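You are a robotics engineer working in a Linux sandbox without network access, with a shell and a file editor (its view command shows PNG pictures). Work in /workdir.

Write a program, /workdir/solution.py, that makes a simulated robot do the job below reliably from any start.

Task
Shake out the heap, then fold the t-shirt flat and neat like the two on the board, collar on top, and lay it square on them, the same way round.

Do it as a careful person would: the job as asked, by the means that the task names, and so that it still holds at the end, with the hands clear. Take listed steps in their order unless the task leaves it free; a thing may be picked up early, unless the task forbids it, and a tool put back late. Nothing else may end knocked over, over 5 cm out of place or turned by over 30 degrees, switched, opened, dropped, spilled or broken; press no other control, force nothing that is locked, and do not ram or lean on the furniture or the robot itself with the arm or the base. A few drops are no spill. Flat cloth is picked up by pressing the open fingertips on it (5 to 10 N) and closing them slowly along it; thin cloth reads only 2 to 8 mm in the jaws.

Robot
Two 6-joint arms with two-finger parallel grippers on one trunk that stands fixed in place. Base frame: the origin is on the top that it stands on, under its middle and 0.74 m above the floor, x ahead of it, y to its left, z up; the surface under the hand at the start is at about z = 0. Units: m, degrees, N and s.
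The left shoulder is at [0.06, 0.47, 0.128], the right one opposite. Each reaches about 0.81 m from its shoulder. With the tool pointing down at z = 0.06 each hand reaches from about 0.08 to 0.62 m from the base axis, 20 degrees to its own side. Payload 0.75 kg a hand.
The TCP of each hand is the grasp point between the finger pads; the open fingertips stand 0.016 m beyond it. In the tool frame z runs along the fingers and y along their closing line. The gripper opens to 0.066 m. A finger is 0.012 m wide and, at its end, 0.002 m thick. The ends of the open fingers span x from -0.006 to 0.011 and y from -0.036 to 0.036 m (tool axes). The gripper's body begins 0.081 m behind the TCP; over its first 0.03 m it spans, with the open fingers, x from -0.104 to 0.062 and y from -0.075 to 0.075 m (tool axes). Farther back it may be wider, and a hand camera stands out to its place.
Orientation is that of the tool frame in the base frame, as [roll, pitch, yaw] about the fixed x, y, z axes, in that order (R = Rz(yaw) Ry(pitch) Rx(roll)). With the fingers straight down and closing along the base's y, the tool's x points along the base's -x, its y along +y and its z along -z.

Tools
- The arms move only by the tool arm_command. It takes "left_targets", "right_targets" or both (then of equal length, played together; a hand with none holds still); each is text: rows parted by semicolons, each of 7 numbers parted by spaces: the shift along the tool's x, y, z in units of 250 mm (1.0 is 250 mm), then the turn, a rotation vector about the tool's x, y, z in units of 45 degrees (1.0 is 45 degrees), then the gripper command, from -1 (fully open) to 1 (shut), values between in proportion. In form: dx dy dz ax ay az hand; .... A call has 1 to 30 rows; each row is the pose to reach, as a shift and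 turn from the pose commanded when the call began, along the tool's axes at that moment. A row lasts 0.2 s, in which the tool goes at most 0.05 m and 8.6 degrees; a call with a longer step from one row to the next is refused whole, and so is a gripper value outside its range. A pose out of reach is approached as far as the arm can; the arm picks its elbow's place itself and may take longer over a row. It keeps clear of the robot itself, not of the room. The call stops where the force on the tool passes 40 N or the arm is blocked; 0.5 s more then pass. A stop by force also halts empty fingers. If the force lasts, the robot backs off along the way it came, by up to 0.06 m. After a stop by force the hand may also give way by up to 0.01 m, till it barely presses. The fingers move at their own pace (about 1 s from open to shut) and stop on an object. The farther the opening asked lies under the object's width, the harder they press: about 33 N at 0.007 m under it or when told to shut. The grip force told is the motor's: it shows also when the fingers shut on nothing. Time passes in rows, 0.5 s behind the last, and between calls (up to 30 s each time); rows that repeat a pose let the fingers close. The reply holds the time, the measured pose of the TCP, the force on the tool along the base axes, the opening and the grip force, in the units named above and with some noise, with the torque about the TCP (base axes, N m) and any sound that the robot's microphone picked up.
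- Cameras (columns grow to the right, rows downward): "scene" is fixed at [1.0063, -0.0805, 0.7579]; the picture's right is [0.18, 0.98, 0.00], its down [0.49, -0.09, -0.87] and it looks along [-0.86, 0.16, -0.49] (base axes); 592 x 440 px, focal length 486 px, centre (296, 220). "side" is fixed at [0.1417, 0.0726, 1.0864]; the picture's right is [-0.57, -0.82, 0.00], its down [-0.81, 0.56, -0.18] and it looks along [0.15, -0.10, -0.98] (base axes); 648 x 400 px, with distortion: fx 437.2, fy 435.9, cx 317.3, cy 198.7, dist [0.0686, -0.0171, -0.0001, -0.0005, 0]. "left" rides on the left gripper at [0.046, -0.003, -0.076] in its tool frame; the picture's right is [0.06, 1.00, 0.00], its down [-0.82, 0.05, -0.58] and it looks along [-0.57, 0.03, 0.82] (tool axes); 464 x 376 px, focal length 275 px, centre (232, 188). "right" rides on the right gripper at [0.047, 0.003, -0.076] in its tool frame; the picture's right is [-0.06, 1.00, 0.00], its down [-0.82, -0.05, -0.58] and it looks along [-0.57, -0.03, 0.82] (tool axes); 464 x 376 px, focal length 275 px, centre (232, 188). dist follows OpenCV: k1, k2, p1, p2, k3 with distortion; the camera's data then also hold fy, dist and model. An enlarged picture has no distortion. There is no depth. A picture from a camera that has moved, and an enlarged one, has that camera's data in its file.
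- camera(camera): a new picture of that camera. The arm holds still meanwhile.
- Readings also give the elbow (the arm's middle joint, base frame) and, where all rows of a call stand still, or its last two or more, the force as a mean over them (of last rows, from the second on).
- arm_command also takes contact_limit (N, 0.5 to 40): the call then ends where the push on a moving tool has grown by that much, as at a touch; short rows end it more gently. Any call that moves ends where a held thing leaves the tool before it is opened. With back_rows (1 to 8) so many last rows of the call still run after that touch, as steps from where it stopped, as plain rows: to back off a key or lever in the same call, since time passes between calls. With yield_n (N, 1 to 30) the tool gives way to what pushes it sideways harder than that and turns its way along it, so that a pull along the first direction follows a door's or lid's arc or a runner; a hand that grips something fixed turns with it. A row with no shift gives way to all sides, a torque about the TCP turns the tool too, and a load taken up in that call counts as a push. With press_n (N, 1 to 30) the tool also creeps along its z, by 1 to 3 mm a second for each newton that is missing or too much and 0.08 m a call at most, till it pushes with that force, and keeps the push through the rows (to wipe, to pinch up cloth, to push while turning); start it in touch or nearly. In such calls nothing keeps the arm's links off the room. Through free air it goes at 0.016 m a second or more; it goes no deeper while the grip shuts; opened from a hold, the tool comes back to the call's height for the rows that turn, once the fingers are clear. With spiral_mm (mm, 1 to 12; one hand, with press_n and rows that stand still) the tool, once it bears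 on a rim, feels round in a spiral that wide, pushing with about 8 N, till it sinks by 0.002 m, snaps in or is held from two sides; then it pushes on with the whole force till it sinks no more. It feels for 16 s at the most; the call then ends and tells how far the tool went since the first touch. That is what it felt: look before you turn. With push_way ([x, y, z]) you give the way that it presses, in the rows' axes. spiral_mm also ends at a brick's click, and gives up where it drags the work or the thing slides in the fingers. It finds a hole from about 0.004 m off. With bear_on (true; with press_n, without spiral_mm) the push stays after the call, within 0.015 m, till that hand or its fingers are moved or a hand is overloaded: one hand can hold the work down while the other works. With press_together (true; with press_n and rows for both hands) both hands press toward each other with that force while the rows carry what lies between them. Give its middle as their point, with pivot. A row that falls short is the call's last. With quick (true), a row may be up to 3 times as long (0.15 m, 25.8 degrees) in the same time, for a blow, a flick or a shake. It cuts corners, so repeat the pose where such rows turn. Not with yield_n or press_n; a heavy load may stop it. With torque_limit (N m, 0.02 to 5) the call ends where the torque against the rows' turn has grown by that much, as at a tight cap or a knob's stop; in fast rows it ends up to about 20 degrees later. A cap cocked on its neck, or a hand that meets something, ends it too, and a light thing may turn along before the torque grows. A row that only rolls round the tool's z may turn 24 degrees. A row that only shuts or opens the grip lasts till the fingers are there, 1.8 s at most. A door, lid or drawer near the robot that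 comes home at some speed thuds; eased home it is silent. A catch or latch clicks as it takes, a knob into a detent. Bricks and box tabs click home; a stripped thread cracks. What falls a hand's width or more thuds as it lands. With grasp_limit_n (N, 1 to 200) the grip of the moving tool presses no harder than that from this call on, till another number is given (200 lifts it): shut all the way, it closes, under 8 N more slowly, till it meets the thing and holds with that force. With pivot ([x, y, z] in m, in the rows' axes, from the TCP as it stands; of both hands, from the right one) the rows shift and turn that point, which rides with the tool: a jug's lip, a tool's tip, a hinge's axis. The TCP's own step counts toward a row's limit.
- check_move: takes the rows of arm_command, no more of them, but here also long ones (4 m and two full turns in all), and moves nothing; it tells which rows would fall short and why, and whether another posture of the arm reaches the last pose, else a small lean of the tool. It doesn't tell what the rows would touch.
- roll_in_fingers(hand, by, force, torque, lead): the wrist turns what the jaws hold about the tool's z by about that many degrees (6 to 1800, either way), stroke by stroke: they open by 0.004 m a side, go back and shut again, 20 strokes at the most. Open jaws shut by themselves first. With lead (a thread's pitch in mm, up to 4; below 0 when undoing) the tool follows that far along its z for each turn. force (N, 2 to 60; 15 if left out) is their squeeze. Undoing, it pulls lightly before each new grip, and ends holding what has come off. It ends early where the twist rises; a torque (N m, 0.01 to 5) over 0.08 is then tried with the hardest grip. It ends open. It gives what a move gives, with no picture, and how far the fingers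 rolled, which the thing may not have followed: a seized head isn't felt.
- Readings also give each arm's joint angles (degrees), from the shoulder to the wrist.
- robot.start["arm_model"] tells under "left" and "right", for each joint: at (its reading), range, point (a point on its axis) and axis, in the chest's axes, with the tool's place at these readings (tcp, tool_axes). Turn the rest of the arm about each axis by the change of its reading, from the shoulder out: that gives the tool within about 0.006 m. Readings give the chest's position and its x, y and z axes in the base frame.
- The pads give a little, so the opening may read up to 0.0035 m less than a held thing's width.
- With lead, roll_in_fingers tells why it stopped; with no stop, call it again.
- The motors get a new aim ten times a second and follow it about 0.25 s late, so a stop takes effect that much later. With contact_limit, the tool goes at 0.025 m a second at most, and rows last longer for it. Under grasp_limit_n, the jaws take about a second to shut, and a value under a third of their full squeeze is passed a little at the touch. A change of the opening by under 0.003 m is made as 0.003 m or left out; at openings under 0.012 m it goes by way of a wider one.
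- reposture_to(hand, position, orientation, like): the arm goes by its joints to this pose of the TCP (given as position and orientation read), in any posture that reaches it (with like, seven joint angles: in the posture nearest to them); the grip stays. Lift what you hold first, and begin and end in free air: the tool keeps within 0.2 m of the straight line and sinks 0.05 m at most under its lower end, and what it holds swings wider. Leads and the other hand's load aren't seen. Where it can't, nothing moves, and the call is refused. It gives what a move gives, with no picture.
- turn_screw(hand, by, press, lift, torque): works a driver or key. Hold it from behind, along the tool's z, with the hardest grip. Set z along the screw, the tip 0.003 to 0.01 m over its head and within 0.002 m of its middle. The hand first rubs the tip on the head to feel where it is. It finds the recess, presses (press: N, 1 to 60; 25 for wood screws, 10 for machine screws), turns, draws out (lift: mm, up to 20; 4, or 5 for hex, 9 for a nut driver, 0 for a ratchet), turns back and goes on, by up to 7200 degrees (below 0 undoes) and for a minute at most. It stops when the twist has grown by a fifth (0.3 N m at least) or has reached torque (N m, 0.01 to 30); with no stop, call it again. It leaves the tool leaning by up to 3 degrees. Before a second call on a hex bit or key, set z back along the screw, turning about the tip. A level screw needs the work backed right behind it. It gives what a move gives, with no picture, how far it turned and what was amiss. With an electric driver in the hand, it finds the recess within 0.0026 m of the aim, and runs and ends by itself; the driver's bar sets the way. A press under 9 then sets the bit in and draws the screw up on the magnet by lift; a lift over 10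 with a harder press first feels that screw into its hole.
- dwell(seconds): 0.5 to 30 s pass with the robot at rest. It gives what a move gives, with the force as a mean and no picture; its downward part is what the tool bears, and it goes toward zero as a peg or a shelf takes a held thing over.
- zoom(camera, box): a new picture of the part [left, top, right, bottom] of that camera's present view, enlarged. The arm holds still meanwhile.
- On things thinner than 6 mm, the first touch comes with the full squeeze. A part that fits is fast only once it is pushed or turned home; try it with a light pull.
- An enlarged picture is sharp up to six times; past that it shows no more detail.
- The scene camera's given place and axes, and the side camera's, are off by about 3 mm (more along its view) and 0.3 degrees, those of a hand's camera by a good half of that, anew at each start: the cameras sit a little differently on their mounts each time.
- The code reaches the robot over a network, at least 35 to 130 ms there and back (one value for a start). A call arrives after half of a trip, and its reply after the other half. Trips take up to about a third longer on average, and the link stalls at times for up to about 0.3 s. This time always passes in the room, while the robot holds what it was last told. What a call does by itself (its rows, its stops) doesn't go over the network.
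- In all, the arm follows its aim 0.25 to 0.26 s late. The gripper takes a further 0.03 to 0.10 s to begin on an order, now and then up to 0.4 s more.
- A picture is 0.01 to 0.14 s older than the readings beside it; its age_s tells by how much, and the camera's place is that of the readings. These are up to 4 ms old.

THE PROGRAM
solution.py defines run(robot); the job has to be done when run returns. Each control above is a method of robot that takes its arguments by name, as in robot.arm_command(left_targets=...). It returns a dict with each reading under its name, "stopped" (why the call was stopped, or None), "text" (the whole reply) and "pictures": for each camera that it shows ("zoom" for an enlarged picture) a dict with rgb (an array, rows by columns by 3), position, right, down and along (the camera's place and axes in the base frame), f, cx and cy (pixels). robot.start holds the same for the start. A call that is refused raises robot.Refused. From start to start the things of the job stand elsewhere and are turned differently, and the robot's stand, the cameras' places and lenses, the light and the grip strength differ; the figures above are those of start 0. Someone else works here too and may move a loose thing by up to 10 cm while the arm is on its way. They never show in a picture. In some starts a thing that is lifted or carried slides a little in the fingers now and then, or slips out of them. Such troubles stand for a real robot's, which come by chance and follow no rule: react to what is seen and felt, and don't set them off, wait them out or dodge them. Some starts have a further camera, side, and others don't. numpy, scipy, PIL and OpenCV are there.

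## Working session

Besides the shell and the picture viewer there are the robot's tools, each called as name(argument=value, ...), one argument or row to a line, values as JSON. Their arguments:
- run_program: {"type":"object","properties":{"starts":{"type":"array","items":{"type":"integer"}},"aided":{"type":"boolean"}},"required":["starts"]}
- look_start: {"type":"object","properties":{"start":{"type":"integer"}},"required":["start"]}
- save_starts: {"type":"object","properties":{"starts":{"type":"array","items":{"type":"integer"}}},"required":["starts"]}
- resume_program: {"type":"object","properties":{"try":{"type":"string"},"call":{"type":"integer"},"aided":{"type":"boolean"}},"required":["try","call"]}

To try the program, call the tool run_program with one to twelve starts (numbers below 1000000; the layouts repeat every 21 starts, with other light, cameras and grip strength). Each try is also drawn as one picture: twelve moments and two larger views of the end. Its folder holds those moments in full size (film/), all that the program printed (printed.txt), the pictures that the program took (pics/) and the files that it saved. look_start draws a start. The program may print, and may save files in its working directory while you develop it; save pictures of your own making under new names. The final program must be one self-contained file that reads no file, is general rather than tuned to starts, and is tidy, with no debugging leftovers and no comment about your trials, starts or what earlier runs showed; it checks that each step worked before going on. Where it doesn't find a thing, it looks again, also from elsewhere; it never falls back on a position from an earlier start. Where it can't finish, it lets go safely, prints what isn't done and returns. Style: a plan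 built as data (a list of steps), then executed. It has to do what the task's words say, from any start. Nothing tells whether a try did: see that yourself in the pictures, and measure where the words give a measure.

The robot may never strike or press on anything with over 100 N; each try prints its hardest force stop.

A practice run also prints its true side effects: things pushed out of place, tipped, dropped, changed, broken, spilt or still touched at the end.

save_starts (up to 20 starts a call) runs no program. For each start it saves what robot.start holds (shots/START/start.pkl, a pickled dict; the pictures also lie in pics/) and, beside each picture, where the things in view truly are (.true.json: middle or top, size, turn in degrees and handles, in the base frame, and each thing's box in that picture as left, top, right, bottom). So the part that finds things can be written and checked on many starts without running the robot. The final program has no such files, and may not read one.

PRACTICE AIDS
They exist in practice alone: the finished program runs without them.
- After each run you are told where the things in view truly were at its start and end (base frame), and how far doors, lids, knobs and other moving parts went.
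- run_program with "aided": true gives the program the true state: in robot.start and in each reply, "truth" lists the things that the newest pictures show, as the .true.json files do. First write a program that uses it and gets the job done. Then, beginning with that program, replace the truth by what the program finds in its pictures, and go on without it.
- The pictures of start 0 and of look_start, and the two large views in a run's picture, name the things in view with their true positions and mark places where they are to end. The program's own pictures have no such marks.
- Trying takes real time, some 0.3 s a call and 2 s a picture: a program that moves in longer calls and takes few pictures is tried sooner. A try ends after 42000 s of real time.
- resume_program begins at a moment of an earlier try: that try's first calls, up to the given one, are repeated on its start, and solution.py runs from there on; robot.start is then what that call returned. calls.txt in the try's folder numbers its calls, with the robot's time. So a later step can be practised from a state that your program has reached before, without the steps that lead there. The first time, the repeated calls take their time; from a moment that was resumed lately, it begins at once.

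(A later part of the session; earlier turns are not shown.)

```bash
cd /workdir; cat src/f_*.py; cat dev/shim.py dev/build.py
```

```text
HEAP_TOP, HEAP_AREA = 0.09, 0.05
TURN_HEIGHT, LENGTH = 0.197, 0.238  # the hands turn back at that height to make the second side fold; the cross fold is that far from the collar
DRAWBAR = 0.21  # a towed bundle swings like a trailer of that length
STRETCH, LEAN_BACK, HANG, EDGE = 0.006, 35, 0.26, 0.02
FAR_END, CUFF_COST, FLAW = 0.12, 2, 1


def require(condition, complaint):
    if not condition:
        raise Trouble(complaint)


def cheapest_of(plan, choices, complaint='there is no way to take hold of the shirt'):
    """Of the choices that can be planned, the plan that costs least. A plan begins with its cost."""
    plans = []
    for choice in choices:
        with contextlib.suppress(Trouble):
            plans.append(plan(*choice))
    require(plans, complaint)
    return min(plans, key=lambda plan: plan[0])


def tow_path(start, goal, hitch, room):
    """Places along which to pull a bundle by a hitch so that it swings from its frame into the goal's; and its angles there."""
    first, last, bar = start.place(hitch), goal.place(hitch), bearing(hitch) - 90
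    bends = lattice(70, 70, 5) + bearing(last - first)
    arms = 0.38 * distance(first, last) * heading(bends)
    share = np.linspace(0, 1, 25)[:, None, None]
    paths = (1 - share) ** 2 * ((1 + 2 * share) * first + 3 * share * arms[:, 0]) + share ** 2 * ((3 - 2 * share) * last - 3 * (1 - share) * arms[:, 1])
    angles, steering = [np.full(len(bends), float(start.angle))], []
    for step in np.diff(paths, axis=0):
        steering.append(wrap(bearing(step) - bar - angles[-1]))
        angles.append(angles[-1] + np.degrees(np.sin(np.radians(steering[-1])) * distance(step, 0) / DRAWBAR))
    angles = np.array(angles)
    s, t = (lattice(*FOLDED / 2, 0.06) - hitch).T[..., None, None, None]
    lack = np.maximum(0.01 - lookup(room, paths + s * heading(angles - 90) + t * heading(angles)).min(0), 0)
    best = np.argmin(abs(wrap(angles[-1] - goal.angle)) / 2 + (np.square(steering) / 400).mean(0) + 60 * lack.sum(0))
    return paths[::4, best], angles[::4, best]


class Job:
    """The steps of the job. Each checks its result and raises Trouble if it falls short."""

    def __init__(self, robot):
        self.arms = Arms(robot)
        self.eyes = Eyes(robot, self.arms)
        self.hands = Hands(self.arms, self.eyes)
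        self.tried = []

    def look(self, height=0.005):
        self.hands.park()
        self.view = self.eyes.look(height)
        return self.view

    def survey(self):
        self.hands.park()
        self.eyes.survey()
        self.sites = Sites(self.eyes)
        self.berth, self.strip, self.dock = self.sites.berth(), self.sites.strip(), self.sites.dock()

    def pick_up(self):
        """Take a heap by its top. Take a shirt that lies lower, or a heap that was missed, by a corner."""
        def plan(hand, tip, surface):
            poses, cost = self.hands.pinches({hand: (tip.grip, tip.inward)}, surface=surface)
            tries = sum(distance(place, tip.grip) < 0.04 for place in self.tried)
            return cost / 10 - tip.boldness + tries + distance(tip.grip, SHOULDER[hand][:2]), poses, tip

        if len(self.tried) % 3 == 0 and area(self.look(HEAP_TOP / 2).cloth) < HEAP_AREA:
            top = GRID.reshape(-1, 2)[depth_in(self.view.cloth).argmax()]
            choices = itertools.product(HANDS, [Tip(top, (0, 0))], [HEAP_TOP])
        else:
            choices = itertools.product(HANDS, tips(self.look()), [0])
        _, poses, tip = cheapest_of(plan, choices)
        self.tried.append(tip.grip)
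        self.hands.pinch(poses, self.view)

    def trail(self, length):
        """Shake the shirt in one hand and trail it along the table. It hangs about that long."""
        self.hands.park([other(self.holder)])
        self.tail = lane = self.sites.lane(self.holder, length)
        self.hands.hoist({self.holder: raised(lane.place((0, length - 0.1)), length + 0.13)})
        self.hands.carry([stop({self.holder: raised(lane.place((0, length)), length + 0.03)}, 0.4),
                          stop({self.holder: raised(lane.origin, 0.07)}, 0.3)])
        self.view = self.eyes.look()

    def shake_out(self):
        """Pick the shirt up, unless it still hangs from a hand, and shake it; then shake it by the corner that hung lowest."""
        if not any(self.arms.aim[hand][Z] > 0.12 for hand in self.hands.holding()):
            self.pick_up()
        self.holder = self.hands.holding()[0]
        self.trail(0.33 if len(self.tried) == 1 else 0.46)
        self.regrip(self.holder)
        self.trail(0.48)

    def regrip(self, keeper):
        """Take the corner that trails farthest, at best while the keeper holds on."""
        def plan(kept, tip):
            free, held, far = other(kept), self.arms.aim[kept][:2], self.tail.local(tip.place)[1]
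            require(far > 0.08 and distance(tip.grip, held) > 0.15 and lookup(self.eyes.room, tip.grip) > 0, 'no corner trails')
            turn = wrap(125 - bearing(tip.grip - held) + 180 * (free == 'right'))
            poses, cost = self.hands.pinches({free: (tip.grip, tip.inward)}, turn=turn, kept=[kept])
            return cost / 20 - tip.boldness - 2 * far + 0.3 * (kept != keeper), free, poses

        _, self.holder, poses = cheapest_of(plan, itertools.product(self.hands.holding(), tips(self.view)))
        self.hands.pinch(poses, self.view)

    def lay(self, landing, width, drop, rises=(0, 0), tail=1):
        """Hang the shirt from both hands, that far apart and each higher by its rise, shake it, and draw it onto the table.
        It hangs that far down, must not touch too soon, and trails from the landing along t or, with a tail of -1, against it."""
        def aloft(height):
            shifts = itertools.product(np.arange(-0.1, 0.11, 0.02), np.arange(0, 0.3, 0.01), (0, -12, -24))
            for aside, short, turn in sorted(shifts, key=lambda shift: np.abs(shift) @ (1.5, 1, 0.002)):
                frame = Frame(landing.place((aside, tail * (0.42 - short))), landing.angle + turn)
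                there = abreast(frame, width, 0, np.add(height, rises))
                reached = all(distance(p, SHOULDER[hand]) < 0.76 and distance(p[:2], SHOULDER[hand][:2]) > 0.23 for hand, p in there.items())
                ahead = frame.local((0, 0))[1] < -0.035
                if reached and ahead and lookup(self.eyes.sweep, frame.place(lattice(0.15, 0.01, 0.05))).min() > -0.025:
                    return there, 0.42 - short
            raise Trouble('there is no room to hang the shirt')

        self.hands.hoist(aloft(max(drop + 0.04, 0.47))[0])
        start, travel = aloft(drop + 0.02)
        above = abreast(landing, width, 0, np.add(max(drop - 1.05 * travel, 0.06), rises))
        ends = abreast(landing, width, np.multiply(rises, -0.5 * tail), 0.03 + np.add(rises, 0.025) * (tail < 0))
        self.hands.carry([stop(start, 0.3, line_turn(self.arms.aim, start)), stop(above, 0.25, line_turn(start, above)), stop(ends, 0.2)])
        self.tail, self.unseen = landing, landing.local(GRID)[..., 1] * tail < 0.02

    def spread(self):
        """Change grips, corner by corner, till the shirt lies open."""
        for kept in ('left', 'left', 'right', 'left', 'right'):
            self.regrip(kept)
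            width = min(round(distance(self.arms.aim['left'][:3], self.arms.aim['right'][:3]), 2), 0.52)
            self.lay(self.sites.landing(width), width, 0.37 if width > 0.42 else 0.49)
            self.view = self.eyes.look()
            self.shirt = Shirt(self.view, None, self.unseen)
            if self.shirt.is_open():
                return
        raise Trouble('the shirt does not open')

    def hold(self, places, way, ends, leeway=90, kept=()):
        """The cost and the pinches of taking the shirt at each hand's place, closing that way, to bring them to their ends."""
        require(all(lookup(self.eyes.room, place) > 0.005 for place in places.values()), 'those places are not on the free table')
        turn = line_turn({hand: self.arms.aim[hand] for hand in kept} | places, ends)
        require(abs(turn) < 125, 'the arms would cross')
        poses, cost = self.hands.pinches({hand: (place, way) for hand, place in places.items()}, ends, turn, leeway, kept=kept)
        return cost, poses

    def by_side(self, side, upper, kept=()):
        """Plan to take one side by the hem and an upper grip, and to lay the shirt out so that the other ends flat by the mast."""
        grips = zip(HANDS, (HEM_GRIP, upper), (0.08, 0.025 if upper is CUFF_GRIP else 0.05))
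        places = {hand: self.shirt.grip(side, pattern, within) for hand, pattern, within in grips if hand not in kept}
        s, t = np.transpose([HEM_GRIP, upper])
        landing = Frame(self.berth.place((-FAR_END, t.mean())), self.berth.angle + 90)
        cost, poses = self.hold(places, self.shirt.axes[0], abreast(landing, np.ptp(t), 0, 0), kept=kept)
        cost += 15 * (self.shirt.face_up == (side > 0)) + CUFF_COST * (upper is CUFF_GRIP)
        return cost, poses, self.berth, (landing, np.ptp(t), s[0] + SLEEVE[:, 0].max(), s - s[0], -1)

    def by_hem(self, side):
        """Plan to lay the shirt out from its hem, with the corner on that side in the left hand."""
        width = 2 * HEM_GRIP[0]
        landing = self.sites.landing(width)
        places = {hand: self.shirt.grip(corner, HEM_GRIP, 0.08) for hand, corner in zip(HANDS, (side, -side))}
        cost, poses = self.hold(places, self.shirt.axes[1], abreast(landing, width, 0, 0))
        return cost + 30 + 3 * (self.shirt.face_up == (side < 0)), poses, Frame(landing.place((0, 0.17)), landing.angle), (landing, width, 0.43)

    def by_held_cuff(self):
        """Plan to lay the shirt out from the side whose cuff the right hand still holds."""
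        left, right = (self.shirt.local(self.arms.aim[hand][:2]) for hand in HANDS)
        side = np.sign(right[0])
        require(len(self.hands.holding()) == 2 and distance(right, CUFF_GRIP * (side, 1)) < 0.14, 'no cuff is held')
        return self.by_side(side, CUFF_GRIP, HANDS if distance(left, HEM_GRIP * (side, 1)) < 0.15 else ['right'])

    def by_fold(self):
        """The pinches that take the shirt by its side fold, if it lies face up and that side lies flat."""
        require(self.shirt.face_up, 'the shirt lies face down')
        places, flaws = self.shirt.side_fold()
        require(abs(flaws).max() < FLAW, 'its side does not lie flat')
        across = heading(bearing(places[1] - places[0]) + 90)
        return self.hold(dict(zip(HANDS, places)), across, lengthwise(self.strip, SIDE_FOLD, 0, np.ptp(FOLD_GRIPS)), 15)[1]

    def lay_afresh(self, plan):
        _, poses, expected, how = plan
        if poses:
            self.hands.pinch(poses, self.view)
        self.lay(*how)
        self.shirt = expected

    def ready(self):
        """Lay the shirt out afresh till it lies face up and can be taken by its side fold."""
        choices = [(Job.by_side, *choice) for choice in itertools.product((-1, 1), (SHOULDER_GRIP, CUFF_GRIP))]
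        choices += [(Job.by_hem, -1), (Job.by_hem, 1)]
        plan = None
        with contextlib.suppress(Trouble):
            plan = self.by_held_cuff()
        for _ in range(6):
            if plan:
                self.lay_afresh(plan)
            self.shirt = Shirt(self.look(), self.shirt, self.unseen)
            require(self.shirt.is_open(), 'the shirt does not lie open')
            with contextlib.suppress(Trouble):
                return self.by_fold()
            plan = cheapest_of(lambda way, *choice: way(self, *choice), choices)
        raise Trouble('the shirt does not come to lie face up')

    def fold_sides(self):
        """Hang the shirt from one side fold and lay it down to and fro, which folds both sides under."""
        self.hands.pinch(self.ready(), self.view)
        span = max(distance(self.arms.aim['left'][:3], self.arms.aim['right'][:3]), np.ptp(FOLD_GRIPS)) + STRETCH
        at, back = functools.partial(lengthwise, self.strip, span=span), -LEAN_BACK * self.strip.axes[0]
        self.hands.hoist(at(0.11, 0.48))
        self.hands.carry([stop(at(0.13, 0.385), 0.2)])
        self.hands.carry([stop(at(-SIDE_FOLD, TURN_HEIGHT), 0.15)], exact=True)
        self.hands.carry([stop(at(-0.025, 0.13), 0.15, point=back / 2), stop(at(SIDE_FOLD - CREST, 0.018), 0.15, point=back)], exact=True)
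        self.bundle, self.size, jutting = box(self.look().cloth, self.strip.angle)
        require(abs(self.size[0] - FOLDED[0]) < 0.022 and jutting[0] < 0.02, 'the sides are not folded in neatly')

    def fold_across(self):
        """Hang the shirt from its middle and draw it down with the hem half underneath. The left hand holds on."""
        strip, size, _ = box(self.look().cloth, self.bundle.angle)
        fold, dock, width = Frame(strip.place((0, size[1] / 2 - LENGTH)), strip.angle), self.dock, size[0] - 2 * EDGE
        turn = wrap(dock.angle - fold.angle)
        grips = {hand: (place[:2], fold.axes[1]) for hand, place in abreast(fold, width, 0, 0).items()}
        self.hands.pinch(self.hands.pinches(grips, abreast(dock, width, 0.1, 0), turn, leeway=0)[0], self.view)
        width += STRETCH
        stops, steps = [stop(abreast(fold, width, 0, HANG), 0.15)], int(abs(turn) / 35) + 1
        for share in np.arange(1, steps + 1) / steps:
            frame = Frame(fold.origin + (dock.place((0, RUN_UP)) - fold.origin) * share, fold.angle + turn * share)
            stops.append(stop(abreast(frame, width, 0, HANG + (0.245 - HANG) * share), 0.15, turn / steps))
        self.hands.carry(stops)
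        back = LEAN_BACK * dock.axes[1]
        self.hands.carry([stop(abreast(dock, width, 0.06, 0.055), 0.13, point=back / 2), stop(abreast(dock, width, 0, 0.025), 0.1, point=back / 2)])
        self.hands.park(['right'])
        self.hitch = np.array([-width / 2, CREST - FOLDED[1] / 2])
        self.bundle, self.size, jutting = box(self.eyes.look(0.012).cloth, dock.angle)
        require(abs(self.size - FOLDED).max() < 0.022 and jutting.max() < 0.02, 'the shirt is not folded square')
        self.bundle = Frame(self.arms.aim['left'][:2] - self.hitch @ dock.axes, dock.angle)

    def glimpse(self, place, back, height, aside=0):
        """Look at a place with the left hand's camera, from nearer its shoulder."""
        spot = Frame(place, azimuth('left', place)).place((aside, -back))
        there = {'left': pose(raised(spot, height), tilt=-8, opening=JAWS)}
        self.arms.move(leg(there, 0.5, swing=True), leg(there, rows=2))
        return Glimpse(self.eyes.sight('left', PILE_TOP - 0.005), self.eyes.tint, self.arms.measured('left')[:3], place)

    def find_pile(self):
        """Find the pile with the left hand's camera, first where the fixed cameras saw other cloth."""
        guesses = sorted((GRID[blob].mean(0) for blob in blobs(self.eyes.elsewhere & grown(self.eyes.top, 0.1), 0.004)), key=np.linalg.norm)
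        guesses = [place for place in guesses if distance(place, SHOULDER['left'][:2]) < 0.65][:1]
        for guess in guesses + [SHOULDER['left'][:2] + 0.45 * heading(angle) for angle in (-135, -165, -110)]:
            with contextlib.suppress(Trouble):
                middle = self.glimpse(guess, 0.2, 0.27).middle
                views = ((0.2, 0.27, 0.08), (0.2, 0.27, -0.08), (0.15, 0.12, 0))
                self.note_pile(fit_pile([self.glimpse(middle, *view) for view in views])[0])
                return self.hands.park()
        raise Trouble('the pile is not found')

    def note_pile(self, pile):
        self.pile = pile
        low = (abs(pile.local(GRID)) < FOLDED / 2 + 0.09).all(-1)
        self.arms.room = [(self.eyes.room, PILE_TOP), (depth_in(self.eyes.table | low), CLUTTER)]

    def stack(self):
        """Tow the folded shirt onto the pile by the corner that the left hand holds."""
        places, angles = tow_path(self.bundle, self.pile, self.hitch, self.sites.off_robot / 4)
        heights = [PILE_TOP + 0.03] * (len(places) - 2) + [PILE_TOP + 0.018]
        self.hands.carry([stop({'left': raised(place, z)}, 0.12, turn, LEAN_BACK / 2 * heading(angle))
                          for place, z, turn, angle in zip(places[1:], heights, np.diff(angles), angles[1:])], exact=True)
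        self.arms.move(*self.hands.release(['left']))

    def inspect(self):
        for view in ((0.2, 0.27, 0.08), (0.2, 0.27, -0.08), (0.15, 0.15, 0)):
            self.glimpse(self.pile.origin, *view)


# The steps: what each does, how, and the step to go back to if it goes wrong.
PLAN = [('look the table over', Job.survey, 0),
        ('shake out the heap', Job.shake_out, 1),
        ('spread the shirt', Job.spread, 1),
        ('fold the sides under', Job.fold_sides, 1),
        ('find the pile', Job.find_pile, 4),
        ('fold the shirt across', Job.fold_across, 1),
        ('lay the shirt on the pile', Job.stack, 1),
        ('check the pile', Job.inspect, 7)]
SETBACKS = 14


def run(robot):
    job, index, setbacks = Job(robot), 0, 0
    while index < len(PLAN) and setbacks <= SETBACKS:
        name, step, fallback = PLAN[index]
        try:
            step(job)
            index += 1
        except Trouble as trouble:
            print(f'Could not {name}: {trouble}.')
            setbacks += 1
            if not isinstance(trouble, Miss) or step is Job.spread:
                index = fallback
    with contextlib.suppress(Trouble):
        job.hands.park()
    print('Not done: ' + ', '.join(name for name, *_ in PLAN[index:]) + '.' if index < len(PLAN) else 'Done.')


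# ---- development shim
import json, sys, time, traceback
_run, _LOG, _T0 = run, open('log.txt', 'w'), time.time()
def say(*a): print(*a, file=_LOG, flush=True)
def r3(v, n=3): return np.round(np.asarray(v, float), n).tolist()
class TimeUp(BaseException): pass
class Logged:
    def __init__(s, robot):
        s.r, s.start, s.Refused, s.n, s.cpu, s.t, s.last = robot, robot.start, robot.Refused, 0, time.process_time(), 0, robot.start
    def __getattr__(s, name):
        def call(**k):
            if time.time() - _T0 > CAP * 60 and not FINISHING[0]: raise TimeUp()
            cpu = time.process_time() - s.cpu; s.n += 1
            try: r = getattr(s.r, name)(**k)
            except s.Refused as e: s.n -= 1; say('REFUSED', name, e); raise
            finally: s.cpu = time.process_time()
            s.t = r.get('time_s', s.t); s.last = r
            where = '/'.join(f.name for f in traceback.extract_stack()[:-1] if f.name not in ('run', 'call', 'send', 'move', '<module>', 'w', '<listcomp>', 'co2', 'p2'))
            where = where.split('/')[-3:]
            o = f"[{s.n} t={s.t:.1f} w={time.time()-_T0:.0f} cpu={cpu:.2f}] {name} {'/'.join(where)} " + ' '.join(f'{a}={v.count(";")+1 if a.endswith("targets") else v}' for a, v in k.items())
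            if r.get('stopped'): o += f" STOP={r['stopped']}"
            for h in HANDS:
                if h + '_targets' in k:
                    o += f"\n     {h[0]} p={r[h+'_position']} o={r[h+'_orientation']} F={r[h+'_contact_force']} op={r[h+'_opening']} gf={r[h+'_grip_force']} q={[round(q) for q in r[h+'_joint angles']]}"
            if name == 'arm_command':
                extra = [l for l in r['text'].splitlines() if not l.startswith(('left_', 'right_', 'time_s', 'chest')) and l.strip()]
                if extra: o += '\n     TEXT ' + ' | '.join(extra)[:400]
            say(o)
            for t in r.get('truth') or []:
                if t['name'].endswith('t-shirt') and 'own_corners' in t and (name != 'camera' or k['camera'] != 'side'):
                    say('     TRUTH', json.dumps({a: t.get(a) for a in ('own_corners', 'neck', 'top_z', 'lies_open')}))
            return r
        return call
FINISHING = [False]
def run(robot):
    G = globals()
    c = robot.start['pictures']['scene']['position'] if 'scene' in robot.start.get('pictures', {}) else (0, 0)
    V = VARIANTS.get((round(float(c[0]), 3), round(float(c[1]), 3)), {}); G.update(V); say('variant', V); print('variant', V)
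    R = Logged(robot)
    for t in robot.start.get('truth') or []: say('START', t)
    def snap():
        if SNAP: R.camera(camera='scene')
    def after(cls, name, fn):
        old = getattr(cls, name)
        def w(self, *a, **k):
            o = old(self, *a, **k); fn(self, o, *a); return o
        setattr(cls, name, w)
    def sent(self, o, rows, options):
        for h, p in rows.items(): say(f'     {h[0]} aim={r3(p[-1,:3])} {r3(p[-1,3:6],0)} got={r3(self.measured(h)[:3])} {r3(self.measured(h)[3:6],0)}')
    after(Arms, 'send', sent)
    after(Hands, 'hoist', lambda *a: snap())
    after(Hands, 'carry', lambda self, o, *a: snap() if sys._getframe(2).f_code.co_name not in ('lay', 'trail') else 0)
    after(Shirt, '__init__', lambda s, o, *a: say(f'  SHIRT n={R.n} o={r3(s.origin)} a={s.angle:.1f} up={s.face_up} shown={s.shown:.2f} lack={s.lacking:.2f} cov={s.covered:.2f} stray={s.stray:.2f} open={s.is_open()}'))
    after(Job, 'survey', lambda s, o: say('  SITES', *[f'{r3(f.origin)} {f.angle}' for f in (s.berth, s.strip, s.dock)]))
    after(Shirt, 'side_fold', lambda s, o: say(f'  FLAWS {r3(o[1], 2)} at {r3(o[0])}'))
    co = G['cheapest_of']
    def co2(plan, choices, *m):
        why = []
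        def p2(*c):
            tag = ','.join(str(getattr(a, '__name__', a)) for a in c if not isinstance(a, Tip))
            try: o = plan(*c); why.append((round(float(o[0]), 1), tag)); return o
            except Trouble as e: why.append((999, tag + ' ' + str(e)[-12:])); raise
        try: return co(p2, choices, *m)
        finally: say('  CHOICE', sys._getframe(1).f_code.co_name, sorted(why)[:6])
    G['cheapest_of'] = co2
    after(Job, 'note_pile', lambda s, o, p: say(f'  PILE {r3(p.origin)} {p.angle:.1f}'))
    bx = G['box']
    def box2(*a):
        o = bx(*a); say(f'  BOX n={R.n} o={r3(o[0].origin)} a={o[0].angle:.1f} size={r3(o[1])} jut={r3(o[2])}'); return o
    G['box'] = box2
    req = G['require']
    def soft(c, m):
        if not c and sys._getframe(1).f_code.co_name in SOFT: say('  SOFT', m); print('soft:', m)
        else: req(c, m)
    G['require'] = soft
    def staged(name, fn):
        def w(job):
            say(f'== {name} t={R.t:.0f} n={R.n}')
            try: fn(job)
            except Trouble as e:
                say('  TROUBLE', e, '/'.join(f'{f.name}:{f.lineno}' for f in traceback.extract_tb(e.__traceback__)[1:])); print(f't={R.t:.0f} n={R.n}', end=' '); snap(); raise
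        return w
    for i, (name, fn, *rest) in enumerate(PLAN):
        w = staged(name, fn); setattr(Job, fn.__name__, staged(name, getattr(Job, fn.__name__))); PLAN[i] = (name, getattr(Job, fn.__name__), *rest)
    try: _run(R)
    except TimeUp: print('TIME UP'); say('TIME UP')
    except Exception: say(traceback.format_exc()); print(traceback.format_exc()[-600:])
    FINISHING[0] = True
    for cam in robot.start['pictures']:
        if cam in ('side', 'scene'): R.camera(camera=cam)
    print(f't={R.t:.0f} calls={R.n} wall={(time.time()-_T0)/60:.0f} min')
"""python dev/build.py final | dev CAP=.. SOFT=.. [start:K=V,K=V ...]"""
import sys,os,pickle
src='\n\n\n'.join(open('/workdir/src/'+f).read().strip('\n') for f in sorted(os.listdir('/workdir/src')) if f.endswith('.py'))+'\n'
if sys.argv[1]!='final':
    o=dict(CAP=150,SOFT=(),SNAP=True); V={}
    for a in sys.argv[2:]:
        if a.split(':')[0].isdigit():
            n,v=a.split(':',1); c=pickle.load(open(f'/workdir/shots/{n}/start.pkl','rb'))['pictures']['scene']['position']
            V[round(float(c[0]),3),round(float(c[1]),3)]=eval(f'dict({v})')
        else: k,v=a.split('=',1); o[k]=eval(v)
    src+=open('/workdir/dev/shim.py').read()+''.join(f'{k} = {v!r}\n' for k,v in o.items())+f'VARIANTS = {V!r}\n'
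open('/workdir/solution.py','w').write(src); compile(src,'solution.py','exec'); print(len(src.splitlines()),'lines')
```

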